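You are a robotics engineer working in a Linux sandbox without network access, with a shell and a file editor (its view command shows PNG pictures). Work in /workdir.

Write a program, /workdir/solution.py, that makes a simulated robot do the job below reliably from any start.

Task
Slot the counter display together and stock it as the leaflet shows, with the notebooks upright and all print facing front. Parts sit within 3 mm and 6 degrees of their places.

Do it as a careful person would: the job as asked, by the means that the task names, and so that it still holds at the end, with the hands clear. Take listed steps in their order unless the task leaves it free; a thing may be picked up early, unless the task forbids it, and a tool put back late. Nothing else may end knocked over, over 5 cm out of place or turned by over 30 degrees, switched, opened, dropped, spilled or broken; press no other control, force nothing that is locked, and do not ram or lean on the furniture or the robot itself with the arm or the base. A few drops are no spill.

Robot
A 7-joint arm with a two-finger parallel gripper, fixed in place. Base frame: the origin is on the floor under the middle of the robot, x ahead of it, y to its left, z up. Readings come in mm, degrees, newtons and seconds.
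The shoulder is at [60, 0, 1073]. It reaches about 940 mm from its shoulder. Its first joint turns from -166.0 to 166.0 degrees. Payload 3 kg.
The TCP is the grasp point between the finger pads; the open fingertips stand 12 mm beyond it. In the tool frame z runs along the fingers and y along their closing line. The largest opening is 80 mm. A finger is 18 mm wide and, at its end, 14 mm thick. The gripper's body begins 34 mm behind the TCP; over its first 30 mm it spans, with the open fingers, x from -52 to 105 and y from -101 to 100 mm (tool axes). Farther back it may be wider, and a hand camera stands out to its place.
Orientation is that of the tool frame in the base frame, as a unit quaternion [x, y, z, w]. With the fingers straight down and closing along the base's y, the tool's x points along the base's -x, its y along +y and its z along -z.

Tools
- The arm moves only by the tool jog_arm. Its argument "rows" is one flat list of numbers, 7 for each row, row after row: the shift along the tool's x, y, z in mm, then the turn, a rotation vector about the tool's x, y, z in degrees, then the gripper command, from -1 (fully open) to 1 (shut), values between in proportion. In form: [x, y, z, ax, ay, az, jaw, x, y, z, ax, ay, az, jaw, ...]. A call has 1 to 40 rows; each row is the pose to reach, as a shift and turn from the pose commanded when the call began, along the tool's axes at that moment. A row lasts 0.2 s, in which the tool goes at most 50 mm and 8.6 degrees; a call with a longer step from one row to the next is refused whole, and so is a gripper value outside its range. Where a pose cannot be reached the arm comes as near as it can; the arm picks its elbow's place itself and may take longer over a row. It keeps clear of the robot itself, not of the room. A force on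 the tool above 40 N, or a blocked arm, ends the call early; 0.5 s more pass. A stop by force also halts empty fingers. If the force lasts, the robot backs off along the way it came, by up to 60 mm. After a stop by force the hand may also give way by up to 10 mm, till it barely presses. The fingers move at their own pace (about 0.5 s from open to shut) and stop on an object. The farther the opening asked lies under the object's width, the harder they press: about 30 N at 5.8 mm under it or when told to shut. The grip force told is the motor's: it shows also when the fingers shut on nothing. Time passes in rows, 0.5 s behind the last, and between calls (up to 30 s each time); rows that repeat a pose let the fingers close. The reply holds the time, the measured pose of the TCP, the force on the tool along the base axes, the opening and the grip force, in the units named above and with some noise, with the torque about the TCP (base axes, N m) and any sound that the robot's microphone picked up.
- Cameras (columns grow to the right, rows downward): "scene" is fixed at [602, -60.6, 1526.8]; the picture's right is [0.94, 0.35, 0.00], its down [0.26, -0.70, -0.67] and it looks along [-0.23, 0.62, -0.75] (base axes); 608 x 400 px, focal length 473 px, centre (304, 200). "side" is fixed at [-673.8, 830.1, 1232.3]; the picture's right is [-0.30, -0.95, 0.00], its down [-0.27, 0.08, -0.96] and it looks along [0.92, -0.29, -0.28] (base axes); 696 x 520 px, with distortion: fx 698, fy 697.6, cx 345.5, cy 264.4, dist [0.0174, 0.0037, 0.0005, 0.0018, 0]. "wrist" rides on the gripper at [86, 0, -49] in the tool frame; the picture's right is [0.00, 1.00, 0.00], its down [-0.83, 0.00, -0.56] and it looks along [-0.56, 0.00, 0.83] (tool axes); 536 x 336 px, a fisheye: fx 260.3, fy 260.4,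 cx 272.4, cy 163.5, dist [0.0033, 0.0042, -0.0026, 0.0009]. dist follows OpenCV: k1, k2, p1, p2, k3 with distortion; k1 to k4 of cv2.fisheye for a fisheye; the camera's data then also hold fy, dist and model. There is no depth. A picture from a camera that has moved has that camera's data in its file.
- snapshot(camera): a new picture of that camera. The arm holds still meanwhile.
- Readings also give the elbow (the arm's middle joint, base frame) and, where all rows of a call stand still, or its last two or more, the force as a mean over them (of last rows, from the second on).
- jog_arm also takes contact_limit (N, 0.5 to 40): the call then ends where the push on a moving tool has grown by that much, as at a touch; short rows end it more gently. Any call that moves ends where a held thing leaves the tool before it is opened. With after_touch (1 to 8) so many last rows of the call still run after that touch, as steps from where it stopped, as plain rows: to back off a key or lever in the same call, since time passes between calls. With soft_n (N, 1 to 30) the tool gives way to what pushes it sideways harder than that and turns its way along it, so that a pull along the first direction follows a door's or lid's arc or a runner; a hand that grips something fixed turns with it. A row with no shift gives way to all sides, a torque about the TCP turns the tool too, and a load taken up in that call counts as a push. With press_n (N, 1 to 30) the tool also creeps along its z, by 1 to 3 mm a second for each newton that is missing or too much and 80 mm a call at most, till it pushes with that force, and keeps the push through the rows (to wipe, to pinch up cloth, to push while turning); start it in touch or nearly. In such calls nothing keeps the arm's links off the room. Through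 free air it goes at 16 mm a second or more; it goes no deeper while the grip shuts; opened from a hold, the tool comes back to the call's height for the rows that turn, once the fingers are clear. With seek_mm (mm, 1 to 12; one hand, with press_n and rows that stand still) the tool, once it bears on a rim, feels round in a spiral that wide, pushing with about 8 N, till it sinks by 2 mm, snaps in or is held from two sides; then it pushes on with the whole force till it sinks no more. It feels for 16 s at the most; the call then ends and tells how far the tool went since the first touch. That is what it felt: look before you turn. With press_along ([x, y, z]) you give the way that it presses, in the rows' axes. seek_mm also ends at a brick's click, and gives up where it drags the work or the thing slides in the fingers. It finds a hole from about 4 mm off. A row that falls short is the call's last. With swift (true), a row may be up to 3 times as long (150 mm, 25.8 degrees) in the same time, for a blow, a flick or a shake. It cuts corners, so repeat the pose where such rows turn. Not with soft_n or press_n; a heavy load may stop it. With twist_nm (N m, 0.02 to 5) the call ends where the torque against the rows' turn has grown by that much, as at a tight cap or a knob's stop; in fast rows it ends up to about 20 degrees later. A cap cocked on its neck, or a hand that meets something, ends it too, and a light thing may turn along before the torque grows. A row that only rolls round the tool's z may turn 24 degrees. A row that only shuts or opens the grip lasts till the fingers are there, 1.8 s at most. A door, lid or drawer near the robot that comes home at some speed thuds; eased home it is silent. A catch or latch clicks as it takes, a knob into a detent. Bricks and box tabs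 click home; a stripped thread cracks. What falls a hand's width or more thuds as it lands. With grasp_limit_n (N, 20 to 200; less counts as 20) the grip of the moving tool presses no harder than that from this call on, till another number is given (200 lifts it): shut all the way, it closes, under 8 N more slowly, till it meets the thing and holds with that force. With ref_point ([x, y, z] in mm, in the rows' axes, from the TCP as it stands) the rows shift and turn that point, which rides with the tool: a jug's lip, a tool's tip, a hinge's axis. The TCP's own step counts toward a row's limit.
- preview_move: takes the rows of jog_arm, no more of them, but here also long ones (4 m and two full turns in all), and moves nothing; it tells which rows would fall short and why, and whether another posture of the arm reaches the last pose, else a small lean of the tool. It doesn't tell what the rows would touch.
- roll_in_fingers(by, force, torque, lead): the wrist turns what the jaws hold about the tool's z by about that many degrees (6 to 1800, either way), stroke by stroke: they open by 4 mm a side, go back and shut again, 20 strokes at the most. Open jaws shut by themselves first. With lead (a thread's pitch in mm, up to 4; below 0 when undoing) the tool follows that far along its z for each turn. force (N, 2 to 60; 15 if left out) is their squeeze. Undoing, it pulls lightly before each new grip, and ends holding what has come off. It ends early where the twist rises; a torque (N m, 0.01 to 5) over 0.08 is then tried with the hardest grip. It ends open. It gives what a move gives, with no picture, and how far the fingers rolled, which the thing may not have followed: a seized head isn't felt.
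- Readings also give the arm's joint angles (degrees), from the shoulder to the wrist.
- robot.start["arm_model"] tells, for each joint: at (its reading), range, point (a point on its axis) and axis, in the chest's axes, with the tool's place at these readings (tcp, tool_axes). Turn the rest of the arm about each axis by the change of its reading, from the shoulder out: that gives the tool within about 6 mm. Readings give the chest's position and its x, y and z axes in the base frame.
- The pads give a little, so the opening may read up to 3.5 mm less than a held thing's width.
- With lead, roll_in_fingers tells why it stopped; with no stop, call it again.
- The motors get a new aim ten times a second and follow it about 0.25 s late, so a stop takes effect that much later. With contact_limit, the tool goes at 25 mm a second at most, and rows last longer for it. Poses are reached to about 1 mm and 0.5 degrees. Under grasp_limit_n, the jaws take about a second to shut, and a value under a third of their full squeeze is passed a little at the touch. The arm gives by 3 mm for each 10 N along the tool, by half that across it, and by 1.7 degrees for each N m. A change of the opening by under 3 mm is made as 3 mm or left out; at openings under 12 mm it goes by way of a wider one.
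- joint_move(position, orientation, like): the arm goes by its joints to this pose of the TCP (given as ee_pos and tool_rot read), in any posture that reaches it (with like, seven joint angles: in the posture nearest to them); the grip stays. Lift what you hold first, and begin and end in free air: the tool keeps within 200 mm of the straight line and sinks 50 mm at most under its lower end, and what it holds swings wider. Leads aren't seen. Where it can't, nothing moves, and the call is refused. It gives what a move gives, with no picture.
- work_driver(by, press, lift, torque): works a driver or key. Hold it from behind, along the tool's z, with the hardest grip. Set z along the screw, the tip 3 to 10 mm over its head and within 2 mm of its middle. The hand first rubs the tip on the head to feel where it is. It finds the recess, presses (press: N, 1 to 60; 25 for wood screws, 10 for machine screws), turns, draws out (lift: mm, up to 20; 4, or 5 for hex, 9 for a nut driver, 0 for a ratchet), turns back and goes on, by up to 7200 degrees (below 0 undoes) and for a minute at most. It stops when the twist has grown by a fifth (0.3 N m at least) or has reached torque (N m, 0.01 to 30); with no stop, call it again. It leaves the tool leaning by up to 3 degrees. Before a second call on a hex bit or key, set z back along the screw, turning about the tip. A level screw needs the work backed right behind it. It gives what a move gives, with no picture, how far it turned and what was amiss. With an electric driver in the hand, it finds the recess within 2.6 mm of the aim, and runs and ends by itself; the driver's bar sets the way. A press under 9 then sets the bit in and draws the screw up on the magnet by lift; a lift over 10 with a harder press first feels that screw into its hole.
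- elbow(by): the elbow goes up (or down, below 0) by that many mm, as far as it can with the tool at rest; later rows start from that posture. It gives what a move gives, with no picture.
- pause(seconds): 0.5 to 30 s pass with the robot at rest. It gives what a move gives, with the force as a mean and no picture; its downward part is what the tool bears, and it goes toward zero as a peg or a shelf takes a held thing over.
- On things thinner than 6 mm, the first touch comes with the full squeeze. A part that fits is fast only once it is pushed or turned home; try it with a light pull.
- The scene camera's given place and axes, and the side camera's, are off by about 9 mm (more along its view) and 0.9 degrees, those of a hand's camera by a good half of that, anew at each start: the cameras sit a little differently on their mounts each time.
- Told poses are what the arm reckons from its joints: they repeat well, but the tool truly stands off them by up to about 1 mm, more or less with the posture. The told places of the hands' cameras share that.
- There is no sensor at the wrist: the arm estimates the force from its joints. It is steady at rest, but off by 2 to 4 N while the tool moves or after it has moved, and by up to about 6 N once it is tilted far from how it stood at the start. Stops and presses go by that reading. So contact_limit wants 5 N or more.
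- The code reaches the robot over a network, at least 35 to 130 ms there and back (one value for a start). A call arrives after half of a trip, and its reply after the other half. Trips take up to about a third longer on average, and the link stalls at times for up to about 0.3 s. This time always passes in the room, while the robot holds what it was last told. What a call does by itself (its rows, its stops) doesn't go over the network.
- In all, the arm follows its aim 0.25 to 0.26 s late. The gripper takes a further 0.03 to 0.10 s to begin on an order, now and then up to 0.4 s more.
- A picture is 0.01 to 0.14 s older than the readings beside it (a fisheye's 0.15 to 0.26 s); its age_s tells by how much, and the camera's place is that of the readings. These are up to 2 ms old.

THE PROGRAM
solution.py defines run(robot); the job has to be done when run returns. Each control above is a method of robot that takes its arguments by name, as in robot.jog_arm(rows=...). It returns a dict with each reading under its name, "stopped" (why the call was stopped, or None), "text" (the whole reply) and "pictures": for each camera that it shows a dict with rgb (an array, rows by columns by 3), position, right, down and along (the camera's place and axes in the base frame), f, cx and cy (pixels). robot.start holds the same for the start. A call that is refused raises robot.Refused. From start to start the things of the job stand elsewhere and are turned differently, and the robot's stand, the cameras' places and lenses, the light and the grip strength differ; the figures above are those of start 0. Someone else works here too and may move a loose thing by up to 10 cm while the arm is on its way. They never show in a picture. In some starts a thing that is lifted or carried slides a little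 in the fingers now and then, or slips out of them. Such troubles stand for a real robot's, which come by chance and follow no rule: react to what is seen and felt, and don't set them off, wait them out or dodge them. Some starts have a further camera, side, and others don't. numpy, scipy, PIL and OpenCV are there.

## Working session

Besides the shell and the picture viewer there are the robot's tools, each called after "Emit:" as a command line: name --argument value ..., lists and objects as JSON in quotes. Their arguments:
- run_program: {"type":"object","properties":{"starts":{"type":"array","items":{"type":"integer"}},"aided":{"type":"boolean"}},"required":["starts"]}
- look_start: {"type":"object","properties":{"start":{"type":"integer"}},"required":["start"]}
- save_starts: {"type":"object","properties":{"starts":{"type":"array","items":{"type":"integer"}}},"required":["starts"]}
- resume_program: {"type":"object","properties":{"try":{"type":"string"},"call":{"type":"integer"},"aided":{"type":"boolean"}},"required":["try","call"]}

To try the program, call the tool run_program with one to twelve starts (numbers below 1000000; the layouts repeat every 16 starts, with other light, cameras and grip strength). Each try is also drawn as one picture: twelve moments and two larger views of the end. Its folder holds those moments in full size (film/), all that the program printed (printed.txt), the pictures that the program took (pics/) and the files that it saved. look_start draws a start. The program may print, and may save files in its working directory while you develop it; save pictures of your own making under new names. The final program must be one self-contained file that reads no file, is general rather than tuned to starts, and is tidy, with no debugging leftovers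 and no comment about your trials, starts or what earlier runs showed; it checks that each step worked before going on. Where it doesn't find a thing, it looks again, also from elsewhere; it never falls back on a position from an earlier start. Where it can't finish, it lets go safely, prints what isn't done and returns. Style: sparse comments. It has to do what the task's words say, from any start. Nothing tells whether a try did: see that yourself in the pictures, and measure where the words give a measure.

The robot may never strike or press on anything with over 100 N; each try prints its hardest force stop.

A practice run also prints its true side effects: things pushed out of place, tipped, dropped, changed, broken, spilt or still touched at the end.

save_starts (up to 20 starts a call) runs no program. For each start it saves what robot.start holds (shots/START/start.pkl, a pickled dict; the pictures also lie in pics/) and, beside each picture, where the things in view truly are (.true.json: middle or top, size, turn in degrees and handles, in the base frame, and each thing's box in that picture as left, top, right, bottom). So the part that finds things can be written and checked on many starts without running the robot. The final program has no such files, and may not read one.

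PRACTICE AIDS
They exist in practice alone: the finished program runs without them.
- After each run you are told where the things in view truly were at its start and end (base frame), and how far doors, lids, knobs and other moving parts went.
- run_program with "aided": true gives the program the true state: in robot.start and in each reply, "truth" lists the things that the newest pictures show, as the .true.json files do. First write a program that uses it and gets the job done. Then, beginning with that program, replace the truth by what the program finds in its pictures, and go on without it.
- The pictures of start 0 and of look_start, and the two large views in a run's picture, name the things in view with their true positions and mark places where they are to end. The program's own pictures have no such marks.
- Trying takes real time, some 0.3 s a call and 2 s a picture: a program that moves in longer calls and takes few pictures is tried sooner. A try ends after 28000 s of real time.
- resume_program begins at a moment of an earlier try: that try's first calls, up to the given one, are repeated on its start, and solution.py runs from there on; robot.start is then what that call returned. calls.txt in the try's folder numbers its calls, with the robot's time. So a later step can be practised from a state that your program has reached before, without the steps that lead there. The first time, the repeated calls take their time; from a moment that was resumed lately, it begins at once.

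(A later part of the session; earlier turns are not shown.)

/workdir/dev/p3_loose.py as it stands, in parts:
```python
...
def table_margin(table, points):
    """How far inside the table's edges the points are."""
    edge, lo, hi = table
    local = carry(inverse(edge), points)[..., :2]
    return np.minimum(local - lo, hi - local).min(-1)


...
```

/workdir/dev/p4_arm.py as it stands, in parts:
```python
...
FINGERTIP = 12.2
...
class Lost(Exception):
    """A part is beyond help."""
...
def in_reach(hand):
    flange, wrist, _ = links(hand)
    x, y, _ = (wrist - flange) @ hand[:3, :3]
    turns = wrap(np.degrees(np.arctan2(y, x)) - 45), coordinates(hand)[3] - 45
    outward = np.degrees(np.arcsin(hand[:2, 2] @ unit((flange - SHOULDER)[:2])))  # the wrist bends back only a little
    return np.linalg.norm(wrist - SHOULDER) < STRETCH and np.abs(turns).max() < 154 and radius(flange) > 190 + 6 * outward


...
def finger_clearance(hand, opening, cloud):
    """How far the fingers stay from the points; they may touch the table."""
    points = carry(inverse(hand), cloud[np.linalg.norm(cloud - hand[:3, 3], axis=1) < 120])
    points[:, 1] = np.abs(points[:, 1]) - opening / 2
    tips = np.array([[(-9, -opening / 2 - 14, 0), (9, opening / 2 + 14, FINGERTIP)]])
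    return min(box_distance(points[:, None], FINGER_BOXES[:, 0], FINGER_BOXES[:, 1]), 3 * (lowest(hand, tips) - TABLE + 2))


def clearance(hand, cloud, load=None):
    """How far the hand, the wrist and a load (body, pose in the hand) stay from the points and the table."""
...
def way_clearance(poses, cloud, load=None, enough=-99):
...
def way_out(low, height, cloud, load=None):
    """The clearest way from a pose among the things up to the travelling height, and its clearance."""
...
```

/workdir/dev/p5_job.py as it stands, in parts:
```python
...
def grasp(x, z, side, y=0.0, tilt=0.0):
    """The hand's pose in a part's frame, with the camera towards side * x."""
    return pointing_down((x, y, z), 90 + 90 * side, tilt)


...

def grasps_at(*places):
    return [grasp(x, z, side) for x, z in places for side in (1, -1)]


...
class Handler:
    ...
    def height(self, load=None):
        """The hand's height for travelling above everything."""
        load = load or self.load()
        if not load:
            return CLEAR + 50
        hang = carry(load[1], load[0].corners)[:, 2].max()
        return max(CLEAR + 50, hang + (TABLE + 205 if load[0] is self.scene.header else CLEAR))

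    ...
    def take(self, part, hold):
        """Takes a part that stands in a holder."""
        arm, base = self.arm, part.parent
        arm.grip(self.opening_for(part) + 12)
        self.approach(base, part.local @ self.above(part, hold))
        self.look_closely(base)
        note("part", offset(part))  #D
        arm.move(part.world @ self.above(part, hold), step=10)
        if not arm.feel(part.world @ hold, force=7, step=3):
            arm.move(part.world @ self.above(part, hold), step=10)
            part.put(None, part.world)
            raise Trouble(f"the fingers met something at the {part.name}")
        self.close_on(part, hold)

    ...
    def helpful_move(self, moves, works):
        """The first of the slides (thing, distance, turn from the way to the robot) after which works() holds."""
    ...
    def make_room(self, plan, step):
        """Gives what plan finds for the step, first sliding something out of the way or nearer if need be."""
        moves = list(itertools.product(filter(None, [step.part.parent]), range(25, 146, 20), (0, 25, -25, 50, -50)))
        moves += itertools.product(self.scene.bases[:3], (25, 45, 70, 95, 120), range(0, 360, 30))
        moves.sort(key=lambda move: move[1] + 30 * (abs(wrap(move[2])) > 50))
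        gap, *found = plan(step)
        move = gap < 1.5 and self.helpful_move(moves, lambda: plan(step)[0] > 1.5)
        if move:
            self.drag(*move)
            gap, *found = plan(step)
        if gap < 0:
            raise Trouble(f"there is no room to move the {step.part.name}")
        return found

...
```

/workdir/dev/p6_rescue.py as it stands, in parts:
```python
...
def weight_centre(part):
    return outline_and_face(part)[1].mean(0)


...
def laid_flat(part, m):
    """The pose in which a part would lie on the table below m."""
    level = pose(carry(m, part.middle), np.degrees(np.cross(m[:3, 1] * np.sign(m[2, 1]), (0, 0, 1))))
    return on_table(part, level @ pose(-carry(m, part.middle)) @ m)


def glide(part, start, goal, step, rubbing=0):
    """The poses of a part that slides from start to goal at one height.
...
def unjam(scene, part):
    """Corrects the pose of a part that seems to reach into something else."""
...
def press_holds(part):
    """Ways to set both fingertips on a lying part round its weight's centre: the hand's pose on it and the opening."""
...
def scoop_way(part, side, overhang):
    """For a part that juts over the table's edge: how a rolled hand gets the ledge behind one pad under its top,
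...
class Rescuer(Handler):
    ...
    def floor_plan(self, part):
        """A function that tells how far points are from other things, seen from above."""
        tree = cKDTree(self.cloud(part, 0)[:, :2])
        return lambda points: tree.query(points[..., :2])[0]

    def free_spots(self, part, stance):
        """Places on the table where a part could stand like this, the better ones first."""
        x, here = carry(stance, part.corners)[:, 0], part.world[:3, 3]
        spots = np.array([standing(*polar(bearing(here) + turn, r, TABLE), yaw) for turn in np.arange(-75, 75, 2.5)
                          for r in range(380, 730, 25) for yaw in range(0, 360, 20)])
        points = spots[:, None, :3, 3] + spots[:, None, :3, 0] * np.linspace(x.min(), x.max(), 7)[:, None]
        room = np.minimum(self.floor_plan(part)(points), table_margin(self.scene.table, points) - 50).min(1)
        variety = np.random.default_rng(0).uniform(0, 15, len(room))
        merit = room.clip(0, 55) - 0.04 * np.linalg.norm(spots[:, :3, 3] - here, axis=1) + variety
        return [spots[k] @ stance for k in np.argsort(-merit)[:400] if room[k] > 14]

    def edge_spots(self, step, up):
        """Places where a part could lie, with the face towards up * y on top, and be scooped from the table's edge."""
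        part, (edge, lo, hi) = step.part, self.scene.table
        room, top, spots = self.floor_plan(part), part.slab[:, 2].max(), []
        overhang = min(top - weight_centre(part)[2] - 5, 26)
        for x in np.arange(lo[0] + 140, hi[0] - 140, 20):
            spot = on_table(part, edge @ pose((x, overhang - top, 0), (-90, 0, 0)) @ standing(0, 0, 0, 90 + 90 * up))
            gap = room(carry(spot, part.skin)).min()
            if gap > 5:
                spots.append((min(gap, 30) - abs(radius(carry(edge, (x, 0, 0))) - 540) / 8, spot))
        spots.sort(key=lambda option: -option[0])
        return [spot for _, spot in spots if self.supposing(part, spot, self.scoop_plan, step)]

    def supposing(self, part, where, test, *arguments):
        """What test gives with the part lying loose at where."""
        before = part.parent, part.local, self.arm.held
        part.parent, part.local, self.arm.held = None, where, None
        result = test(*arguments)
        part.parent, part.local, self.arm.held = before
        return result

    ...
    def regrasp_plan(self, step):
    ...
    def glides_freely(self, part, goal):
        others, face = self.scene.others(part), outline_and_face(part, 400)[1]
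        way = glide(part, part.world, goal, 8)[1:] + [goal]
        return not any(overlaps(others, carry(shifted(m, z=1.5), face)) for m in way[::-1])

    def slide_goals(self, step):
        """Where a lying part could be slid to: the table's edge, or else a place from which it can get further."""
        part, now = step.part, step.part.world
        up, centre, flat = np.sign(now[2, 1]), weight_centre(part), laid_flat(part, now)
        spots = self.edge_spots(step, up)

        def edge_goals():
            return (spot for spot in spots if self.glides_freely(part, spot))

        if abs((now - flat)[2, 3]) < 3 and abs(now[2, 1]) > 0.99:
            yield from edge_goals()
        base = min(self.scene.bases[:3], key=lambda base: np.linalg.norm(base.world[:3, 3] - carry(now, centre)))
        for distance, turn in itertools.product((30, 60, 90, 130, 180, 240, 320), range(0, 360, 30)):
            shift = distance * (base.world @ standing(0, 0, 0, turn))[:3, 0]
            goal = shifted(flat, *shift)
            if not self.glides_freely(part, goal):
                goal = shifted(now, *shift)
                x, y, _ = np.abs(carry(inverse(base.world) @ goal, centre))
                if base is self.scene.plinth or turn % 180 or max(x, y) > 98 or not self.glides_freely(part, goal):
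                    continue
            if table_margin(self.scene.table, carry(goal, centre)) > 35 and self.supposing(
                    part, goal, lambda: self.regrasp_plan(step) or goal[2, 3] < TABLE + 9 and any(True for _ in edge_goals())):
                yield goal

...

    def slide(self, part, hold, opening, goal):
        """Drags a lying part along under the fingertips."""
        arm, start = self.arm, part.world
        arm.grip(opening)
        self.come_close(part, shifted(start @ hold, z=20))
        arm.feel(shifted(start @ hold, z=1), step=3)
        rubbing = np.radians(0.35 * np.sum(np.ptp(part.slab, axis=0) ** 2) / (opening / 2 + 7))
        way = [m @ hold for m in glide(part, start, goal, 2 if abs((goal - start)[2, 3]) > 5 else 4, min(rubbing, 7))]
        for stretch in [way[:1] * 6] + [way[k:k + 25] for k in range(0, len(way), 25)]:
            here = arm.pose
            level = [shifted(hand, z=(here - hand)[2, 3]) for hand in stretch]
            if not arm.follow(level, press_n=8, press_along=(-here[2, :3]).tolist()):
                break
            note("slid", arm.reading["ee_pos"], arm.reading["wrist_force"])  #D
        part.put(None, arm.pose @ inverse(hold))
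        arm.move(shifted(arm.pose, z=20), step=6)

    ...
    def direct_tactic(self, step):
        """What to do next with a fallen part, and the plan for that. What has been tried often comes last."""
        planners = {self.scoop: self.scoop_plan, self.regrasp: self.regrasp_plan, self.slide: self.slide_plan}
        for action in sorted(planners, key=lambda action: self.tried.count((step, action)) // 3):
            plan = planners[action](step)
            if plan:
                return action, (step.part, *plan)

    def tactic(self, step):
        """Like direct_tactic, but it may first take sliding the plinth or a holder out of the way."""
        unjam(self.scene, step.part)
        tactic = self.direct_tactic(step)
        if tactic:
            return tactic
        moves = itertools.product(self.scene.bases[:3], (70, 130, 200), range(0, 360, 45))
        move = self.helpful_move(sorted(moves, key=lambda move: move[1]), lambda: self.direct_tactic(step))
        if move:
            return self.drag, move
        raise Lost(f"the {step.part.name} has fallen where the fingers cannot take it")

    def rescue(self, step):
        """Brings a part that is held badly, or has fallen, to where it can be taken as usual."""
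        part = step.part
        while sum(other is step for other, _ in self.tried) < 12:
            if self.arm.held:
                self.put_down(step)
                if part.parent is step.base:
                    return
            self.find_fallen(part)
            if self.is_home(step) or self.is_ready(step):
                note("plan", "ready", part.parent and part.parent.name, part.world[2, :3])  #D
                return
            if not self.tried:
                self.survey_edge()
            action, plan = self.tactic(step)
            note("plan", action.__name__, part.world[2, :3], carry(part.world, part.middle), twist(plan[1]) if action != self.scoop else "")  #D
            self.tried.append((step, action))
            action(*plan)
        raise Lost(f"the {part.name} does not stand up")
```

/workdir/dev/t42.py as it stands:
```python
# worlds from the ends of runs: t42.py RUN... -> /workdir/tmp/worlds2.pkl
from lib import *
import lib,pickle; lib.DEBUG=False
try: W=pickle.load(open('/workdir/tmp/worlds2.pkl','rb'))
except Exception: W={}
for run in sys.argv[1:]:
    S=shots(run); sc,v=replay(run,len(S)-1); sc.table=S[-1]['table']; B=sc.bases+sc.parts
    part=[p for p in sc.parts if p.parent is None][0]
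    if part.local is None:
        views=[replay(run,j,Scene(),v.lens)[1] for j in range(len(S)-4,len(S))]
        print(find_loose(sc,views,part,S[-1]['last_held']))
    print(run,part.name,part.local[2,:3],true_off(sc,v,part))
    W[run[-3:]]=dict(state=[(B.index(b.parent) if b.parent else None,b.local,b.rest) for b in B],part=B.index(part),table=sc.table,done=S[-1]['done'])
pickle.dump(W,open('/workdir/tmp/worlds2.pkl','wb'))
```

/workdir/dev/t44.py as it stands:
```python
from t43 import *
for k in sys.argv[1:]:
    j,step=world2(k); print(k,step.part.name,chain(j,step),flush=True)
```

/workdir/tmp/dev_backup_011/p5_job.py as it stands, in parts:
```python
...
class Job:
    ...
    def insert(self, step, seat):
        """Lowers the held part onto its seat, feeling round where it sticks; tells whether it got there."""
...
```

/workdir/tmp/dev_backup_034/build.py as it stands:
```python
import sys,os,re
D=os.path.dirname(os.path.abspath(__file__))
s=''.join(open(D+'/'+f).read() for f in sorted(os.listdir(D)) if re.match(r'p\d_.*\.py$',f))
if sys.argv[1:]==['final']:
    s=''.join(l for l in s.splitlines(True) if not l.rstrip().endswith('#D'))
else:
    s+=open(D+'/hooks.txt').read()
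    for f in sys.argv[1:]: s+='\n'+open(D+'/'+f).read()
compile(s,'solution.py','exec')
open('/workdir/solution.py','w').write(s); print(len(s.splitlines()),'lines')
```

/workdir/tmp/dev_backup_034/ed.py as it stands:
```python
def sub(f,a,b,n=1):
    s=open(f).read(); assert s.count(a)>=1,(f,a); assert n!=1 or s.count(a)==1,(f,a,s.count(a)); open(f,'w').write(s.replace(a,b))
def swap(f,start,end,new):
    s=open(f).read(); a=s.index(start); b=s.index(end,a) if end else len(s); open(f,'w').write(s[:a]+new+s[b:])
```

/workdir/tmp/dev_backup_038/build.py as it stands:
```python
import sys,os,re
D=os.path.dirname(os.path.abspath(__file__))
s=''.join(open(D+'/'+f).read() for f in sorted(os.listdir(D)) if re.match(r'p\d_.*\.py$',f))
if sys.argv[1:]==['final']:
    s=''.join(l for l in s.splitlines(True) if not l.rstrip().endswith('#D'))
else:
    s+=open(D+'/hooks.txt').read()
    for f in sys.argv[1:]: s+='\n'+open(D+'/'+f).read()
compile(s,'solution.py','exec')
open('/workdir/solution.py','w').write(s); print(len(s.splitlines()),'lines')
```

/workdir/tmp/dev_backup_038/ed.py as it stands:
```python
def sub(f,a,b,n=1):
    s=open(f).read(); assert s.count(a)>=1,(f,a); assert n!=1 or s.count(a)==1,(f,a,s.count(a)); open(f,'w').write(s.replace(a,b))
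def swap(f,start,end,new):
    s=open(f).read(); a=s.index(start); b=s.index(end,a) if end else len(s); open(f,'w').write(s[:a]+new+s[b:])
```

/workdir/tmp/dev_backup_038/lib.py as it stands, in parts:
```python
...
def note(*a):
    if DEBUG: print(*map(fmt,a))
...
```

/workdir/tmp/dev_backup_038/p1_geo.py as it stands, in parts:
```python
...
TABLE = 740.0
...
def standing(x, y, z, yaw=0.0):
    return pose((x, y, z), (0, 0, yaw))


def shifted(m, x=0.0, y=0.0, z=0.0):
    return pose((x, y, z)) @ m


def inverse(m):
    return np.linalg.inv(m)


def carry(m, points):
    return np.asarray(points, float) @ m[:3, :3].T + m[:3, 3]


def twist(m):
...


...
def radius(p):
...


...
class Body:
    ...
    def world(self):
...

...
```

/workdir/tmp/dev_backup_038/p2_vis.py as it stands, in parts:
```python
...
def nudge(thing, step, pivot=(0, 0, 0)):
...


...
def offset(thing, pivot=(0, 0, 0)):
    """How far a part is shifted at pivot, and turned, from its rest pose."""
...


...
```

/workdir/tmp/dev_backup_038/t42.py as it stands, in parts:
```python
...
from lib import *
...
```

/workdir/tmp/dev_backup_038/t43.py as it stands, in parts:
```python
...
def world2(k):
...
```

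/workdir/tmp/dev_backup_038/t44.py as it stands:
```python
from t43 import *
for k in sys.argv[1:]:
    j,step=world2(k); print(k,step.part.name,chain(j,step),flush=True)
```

```bash
cd /workdir/dev; python t42.py 039_start132 039_start136 039_start137 039_start143; python t43.py 132 136 137 143 | cut -c1-200
```

```text
039_start132 green notebook [ 0.01 -0.42  0.91] [ 0.87 -2.28  0.41]
039_start136 divider [-0.18  0.98  0.  ] [-0.08  0.11 -0.61]
039_start137 tall cross board [-0. -1.  0.] [-1.16  1.5  -0.  ]
039_start143 blue notebook [ 0.39  0.92 -0.01] [-1.06 -0.26  0.34]
132 spots 14 2.6s
 edge holds []
 press 24 [np.float64(-1.8), np.float64(-1.8), np.float64(-5.3), np.float64(-5.3), np.float64(-1.8), np.float64(-1.8), np.float64(-5.3), np.float64(-5.3), np.float64(-2.7), np.float64(-2.1), np.float6
  regrasp_plan False 0.3s
  slide_plan False 0.1s
136 spots 22 4.4s
 edge holds [np.float64(-28.1), np.float64(-1.0), np.float64(-28.1), np.float64(-1.0), np.float64(-27.8), np.float64(-0.7), np.float64(-27.8), np.float64(-0.7), np.float64(-27.5), np.float64(-0.3), np
 press 100 [np.float64(28.5), np.float64(28.5), np.float64(28.5), np.float64(28.5), np.float64(32.2), np.float64(36.7), np.float64(30.6), np.float64(30.6), np.float64(26.2), np.float64(19.3), np.float
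  regrasp_plan False 0.0s
  slide_plan True 10.6s
137 spots 8 1.5s
 edge holds []
 press 500 [np.float64(32.8), np.float64(32.8), np.float64(32.8), np.float64(32.8), np.float64(34.7), np.float64(40.2), np.float64(36.1), np.float64(26.3), np.float64(36.1), np.float64(26.3), np.float
  regrasp_plan False 0.0s
  slide_plan True 3.7s
143 spots 28 4.7s
 edge holds []
 press 96 [np.float64(-11.9), np.float64(6.4), np.float64(-15.7), np.float64(-1.9), np.float64(-20.5), np.float64(-20.5), np.float64(-11.9), np.float64(6.4), np.float64(-15.7), np.float64(-1.9), np.fl
  regrasp_plan False 0.2s
  slide_plan False 7.3s
```

View /workdir/tmp/a.png

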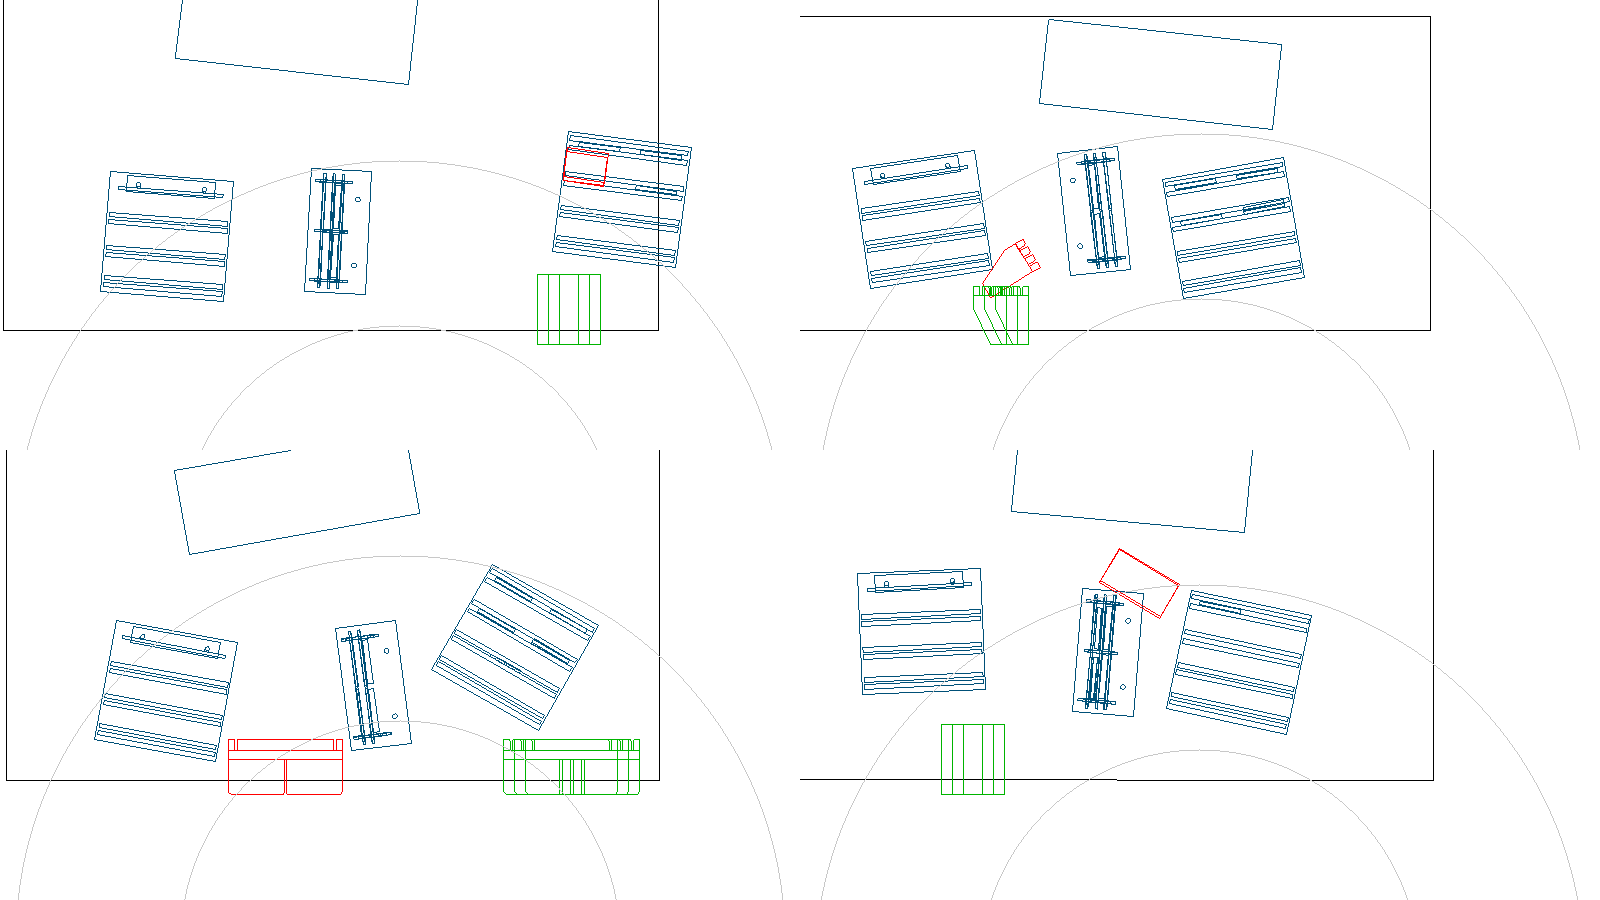

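```bash
cd /workdir/dev; cat > /tmp/e6.py <<'E'
import sys; sys.path.insert(0,'/workdir/dev')
from ed import *
f='p6_rescue.py'
swap(f,'    def slide_goals(self, step):','    def slide(self, part','''    def nearby_goals(self, part):
        """Places to which a lying part could be slid without turning it."""
        now, centre, flat = part.world, weight_centre(part), laid_flat(part, part.world)
        base = min(self.scene.bases[:3], key=lambda base: np.linalg.norm(base.world[:3, 3] - carry(now, centre)))
        for distance, turn in itertools.product((30, 60, 90, 130, 180, 240, 320), range(0, 360, 30)):
            shift = distance * (base.world @ standing(0, 0, 0, turn))[:3, 0]
            goal = shifted(flat, *shift)
            if not self.glides_freely(part, goal):
                goal = shifted(now, *shift)
                x, y, _ = np.abs(carry(inverse(base.world) @ goal, centre))
                if base is self.scene.plinth or turn % 180 or max(x, y) > 98 or not self.glides_freely(part, goal):
                    continue
            if table_margin(self.scene.table, carry(goal, centre)) > 35:
                yield goal

    def slide_goals(self, step):
        """Where a lying part should be slid to: the table's edge, or else a place from which it can get further."""
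        part, now = step.part, step.part.world
        spots = [spot for spot in self.edge_spots(step, np.sign(now[2, 1])) if np.abs(twist(inverse(now) @ spot)).max() > 7]

        def leads_on():
            return self.regrasp_plan(step) or part.world[2, 3] < TABLE + 9 and any(self.glides_freely(part, m) for m in spots)

        if abs((now - laid_flat(part, now))[2, 3]) < 3 and abs(now[2, 1]) > 0.99:
            yield from (spot for spot in spots if self.glides_freely(part, spot))
        yield from (goal for goal in self.nearby_goals(part) if self.supposing(part, goal, leads_on))

    def slides(self, part, goals):
        """The ways to slide a part to those of the goals for which the hand has room: hold, opening and goal."""
        cloud = self.cloud(part, 0)
        holds = [(hold, opening) for hold, opening in press_holds(part) if clearance(part.world @ hold, cloud) > 2]
        for goal in goals if holds else ():
            way = glide(part, part.world, goal, 30) + [goal]
            for hold, opening in holds:
                hands = [m @ hold for m in way]
                if (table_margin(self.scene.table, carry(goal @ hold, (0, 0, FINGERTIP))) > 4
                        and way_clearance(hands, cloud, enough=2) > 2
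                        and min(finger_clearance(shifted(hand, z=3), opening, cloud) for hand in hands) > 1
                        and all(way_out(shifted(hand, z=20), self.height(), cloud)[1] > 1 for hand in (hands[0], hands[-1]))):
                    yield hold, opening, goal
                    break

    def slide_plan(self, step):
        return next(self.slides(step.part, itertools.islice(self.slide_goals(step), 12)), None)

''')
swap(f,'    def tactic(self, step):','    def rescue(self','''    def tactic(self, step):
        """Like direct_tactic, but it may first take a detour, or sliding the plinth or a holder out of the way."""
        part = step.part
        unjam(self.scene, part)
        tactic = self.direct_tactic(step)
        if tactic:
            return tactic
        for plan in self.slides(part, self.nearby_goals(part)):
            if self.supposing(part, plan[-1], self.direct_tactic, step):
                return self.slide, (part, *plan)
        aloft = carry(part.world, part.corners)[:, 2].min() > TABLE + 4
        bases = [base for base in self.scene.bases[:3] if not (aloft and np.linalg.norm((base.world - part.world)[:2, 3]) < 150)]
        moves = sorted(itertools.product(bases, (70, 130, 200), range(0, 360, 45)), key=lambda move: move[1])
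        move = self.helpful_move(moves, lambda: self.direct_tactic(step))
        if move:
            return self.drag, move
        raise Lost(f"the {part.name} has fallen where the fingers cannot take it")

''')
sub(f,'for other, _ in self.tried) < 12:','for other, _ in self.tried) < 20:')
f='p5_job.py'
sub(f,'''        note("part", offset(part))  #D
''','''        note("part", offset(part))  #D
        straighten(part, hold[2, 3] / 2)
''')
sub(f,'''        moves = list(itertools.product(filter(None, [step.part.parent])''','''        straighten(step.part)
        moves = list(itertools.product(filter(None, [step.part.parent])''')
sub(f,'''def grasps_at(*places):''','''def straighten(part, height=0.0):
    """Takes the lean out of the pose of a part in a groove, as the fingers will."""
    if part.parent:
        nudge(part, (0, 0, 0, -offset(part)[3], 0, 0), (0, 0, height))


def grasps_at(*places):''')
E
python /tmp/e6.py; (timeout 570 python t44.py 143 137 136 132 & timeout 570 python t44.py 126 135; wait)
```

```text
126 red notebook  slide(30 mm, tilt 0) 15s; slide(240 mm, tilt 0) 3s; slide(371 mm, tilt 0) 2s; scoop(w8 tilt 24 r531)->groove tilt 0 0s; READY book holder
135 tall cross board  drag(board holder 200) 75s; slide(42 mm, tilt 18) 5s; slide(161 mm, tilt 0) 5s; scoop(w4 tilt 24 r553)->upright tilt 0 5s; READY 
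143 blue notebook  LOST 368s
137 tall cross board  slide(30 mm, tilt 0) 11s; slide(27 mm, tilt 0) 4s; scoop(w4 tilt 24 r374)->groove tilt 0 0s; READY board holder
136 divider  slide(31 mm, tilt 11) 12s; regrasp(w60 tilt 0 r560)->flat tilt 0 11s; scoop(w4 tilt 24 r488)->upright tilt 0 5s; READY 
132 green notebook  LOST 15s
```

```bash
cd /workdir/dev; cat > t46.py <<'E'
from t43 import *
j,step=world2(sys.argv[1]); part=step.part; sc=j.scene
unjam(sc,part)
if sys.argv[1]=='137':
    lying, cloud = inverse(sc.table[0]) @ part.world, j.cloud(part, 0) + (0, 0, 35)
    overhang = carry(lying, grasp(0, part.slab[:, 2].max(), 1)[:3, 3])[1]; print(overhang, lying[1,2])
    for side in (1,-1):
        way, arc, openings, _ = scoop_way(part, side, overhang); hands = [shifted(hand, z=35) for hand in way + arc]
        print(min(finger_clearance(hand, opening, cloud) for hand, opening in zip(hands, [openings[0]] * 3 + [*openings])), way_clearance(hands, cloud), [int(in_reach(h)) for h in hands], way_out(way[0], j.height(), j.cloud(part))[1])
else:
    G=list(j.nearby_goals(part)); print(len(G)); E=inverse(sc.table[0]); c=carry(E@part.world,part.middle); print(c)
    for h,o,g in j.slides(part,G):
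        print(carry(E@g,part.middle)-c, '%.0f'%radius(carry(g,part.middle)), j.supposing(part,g,lambda:[np.round(carry(E@x[2],part.middle)-c)[:2].astype(int).tolist() for x in j.slides(part,j.nearby_goals(part))][-4:]),flush=True)
E
timeout 100 python t46.py 137; timeout 400 python t46.py 143
```

```text
26.45130652575631 0.9999889339535304
35.03773112413319 -99 [0, 0, 0, 0, 0, 0, 0, 0, 0, 0, 0, 0, 0, 0, 0, 0, 0, 0, 0, 0, 0, 0, 0, 0, 0, 0, 0] -99
35.03773112413319 -99 [0, 0, 1, 1, 1, 1, 1, 1, 1, 1, 1, 1, 1, 1, 1, 1, 1, 1, 1, 1, 1, 1, 1, 1, 1, 1, 1] -99
6
[ 109.95 -357.69   20.8 ]
```

```bash
cd /workdir/dev; cat > /tmp/e7.py <<'E'
import sys; sys.path.insert(0,'/workdir/dev')
from ed import *
f='p6_rescue.py'
sub(f,'''        move = self.helpful_move(moves, lambda: self.direct_tactic(step))
''','''        cramped = self.room_round(part)
        move = (self.helpful_move(moves, lambda: self.direct_tactic(step))
                or self.helpful_move(moves, lambda: self.room_round(part) > cramped + 15))
''')
sub(f,'''    def free_spots(self, part, stance):''','''    def room_round(self, part):
        return self.floor_plan(part)(carry(part.world, part.skin)).clip(0, 80).mean()

    def free_spots(self, part, stance):''')
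sub(f,'''        return [spot for _, spot in spots if self.supposing(part, spot, self.scoop_plan, step)]
''','''        errors = (-4, 4, 0), (4, 4, 0)
        return [spot for _, spot in spots
                if all(self.supposing(part, shifted(spot, *edge[:3, :3] @ e), self.scoop_plan, step) for e in errors)]
''')
E
python /tmp/e7.py; (timeout 1500 python t44.py 143 137 136 > ../tmp/o1.txt 2>&1 & timeout 1500 python t44.py 126 122 121 117 > ../tmp/o2.txt 2>&1; wait); cat ../tmp/o1.txt ../tmp/o2.txt
```

```text
Still running in the background as job /tmp/bash_jobs.1000/9eadb643f932 (pid 12811).
```

```bash
cd /workdir/dev; pgrep -af t44; cat ../tmp/o1.txt ../tmp/o2.txt
```

```text
143 blue notebook  LOST 552s
137 tall cross board  drag(board holder 70) 88s; slide(239 mm, tilt 0) 10s; scoop(w4 tilt 24 r545)->groove tilt 0 0s; READY board holder
136 divider  slide(31 mm, tilt 11) 20s; regrasp(w60 tilt 0 r560)->flat tilt 0 20s; scoop(w4 tilt 24 r488)->upright tilt 0 6s; READY 
126 red notebook  slide(30 mm, tilt 0) 19s; slide(240 mm, tilt 0) 4s; slide(371 mm, tilt 0) 3s; scoop(w8 tilt 24 r531)->groove tilt 0 0s; READY book holder
122 header  LOST 282s
121 red notebook  drag(book holder 130) 192s; slide(60 mm, tilt 0) 7s; slide(362 mm, tilt 0) 6s; scoop(w8 tilt 24 r383)->groove tilt 0 0s; READY book holder
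117 header  drag(book holder 70) 888s; slide(40 mm, tilt 13) 4s; regrasp(w66 tilt 0 r512)->flat tilt 0 2s; scoop(w4 tilt 24 r525)->groove tilt 0 0s; READY board holder
```

```bash
cd /workdir/dev; cat > /tmp/e8.py <<'E'
import sys; sys.path.insert(0,'/workdir/dev')
from ed import *
f='p6_rescue.py'
sub(f,'''        cramped = self.room_round(part)
        move = (self.helpful_move(moves, lambda: self.direct_tactic(step))
                or self.helpful_move(moves, lambda: self.room_round(part) > cramped + 15))
''','''        move = self.helpful_move(moves, lambda: self.direct_tactic(step))
''')
sub(f,'''    def room_round(self, part):
        return self.floor_plan(part)(carry(part.world, part.skin)).clip(0, 80).mean()

''','')
E
python /tmp/e8.py; python build.py final; python lint.py; mkdir -p ../tmp/dev_backup_040; cp p[1-7]_*.py hooks.txt ../tmp/dev_backup_040/; python build.py x4.txt
```

```text
2261 lines
unused local candidates 585 {'layer'}
note 0 truth 0 open 0
long lines 0 132
2433 lines
```

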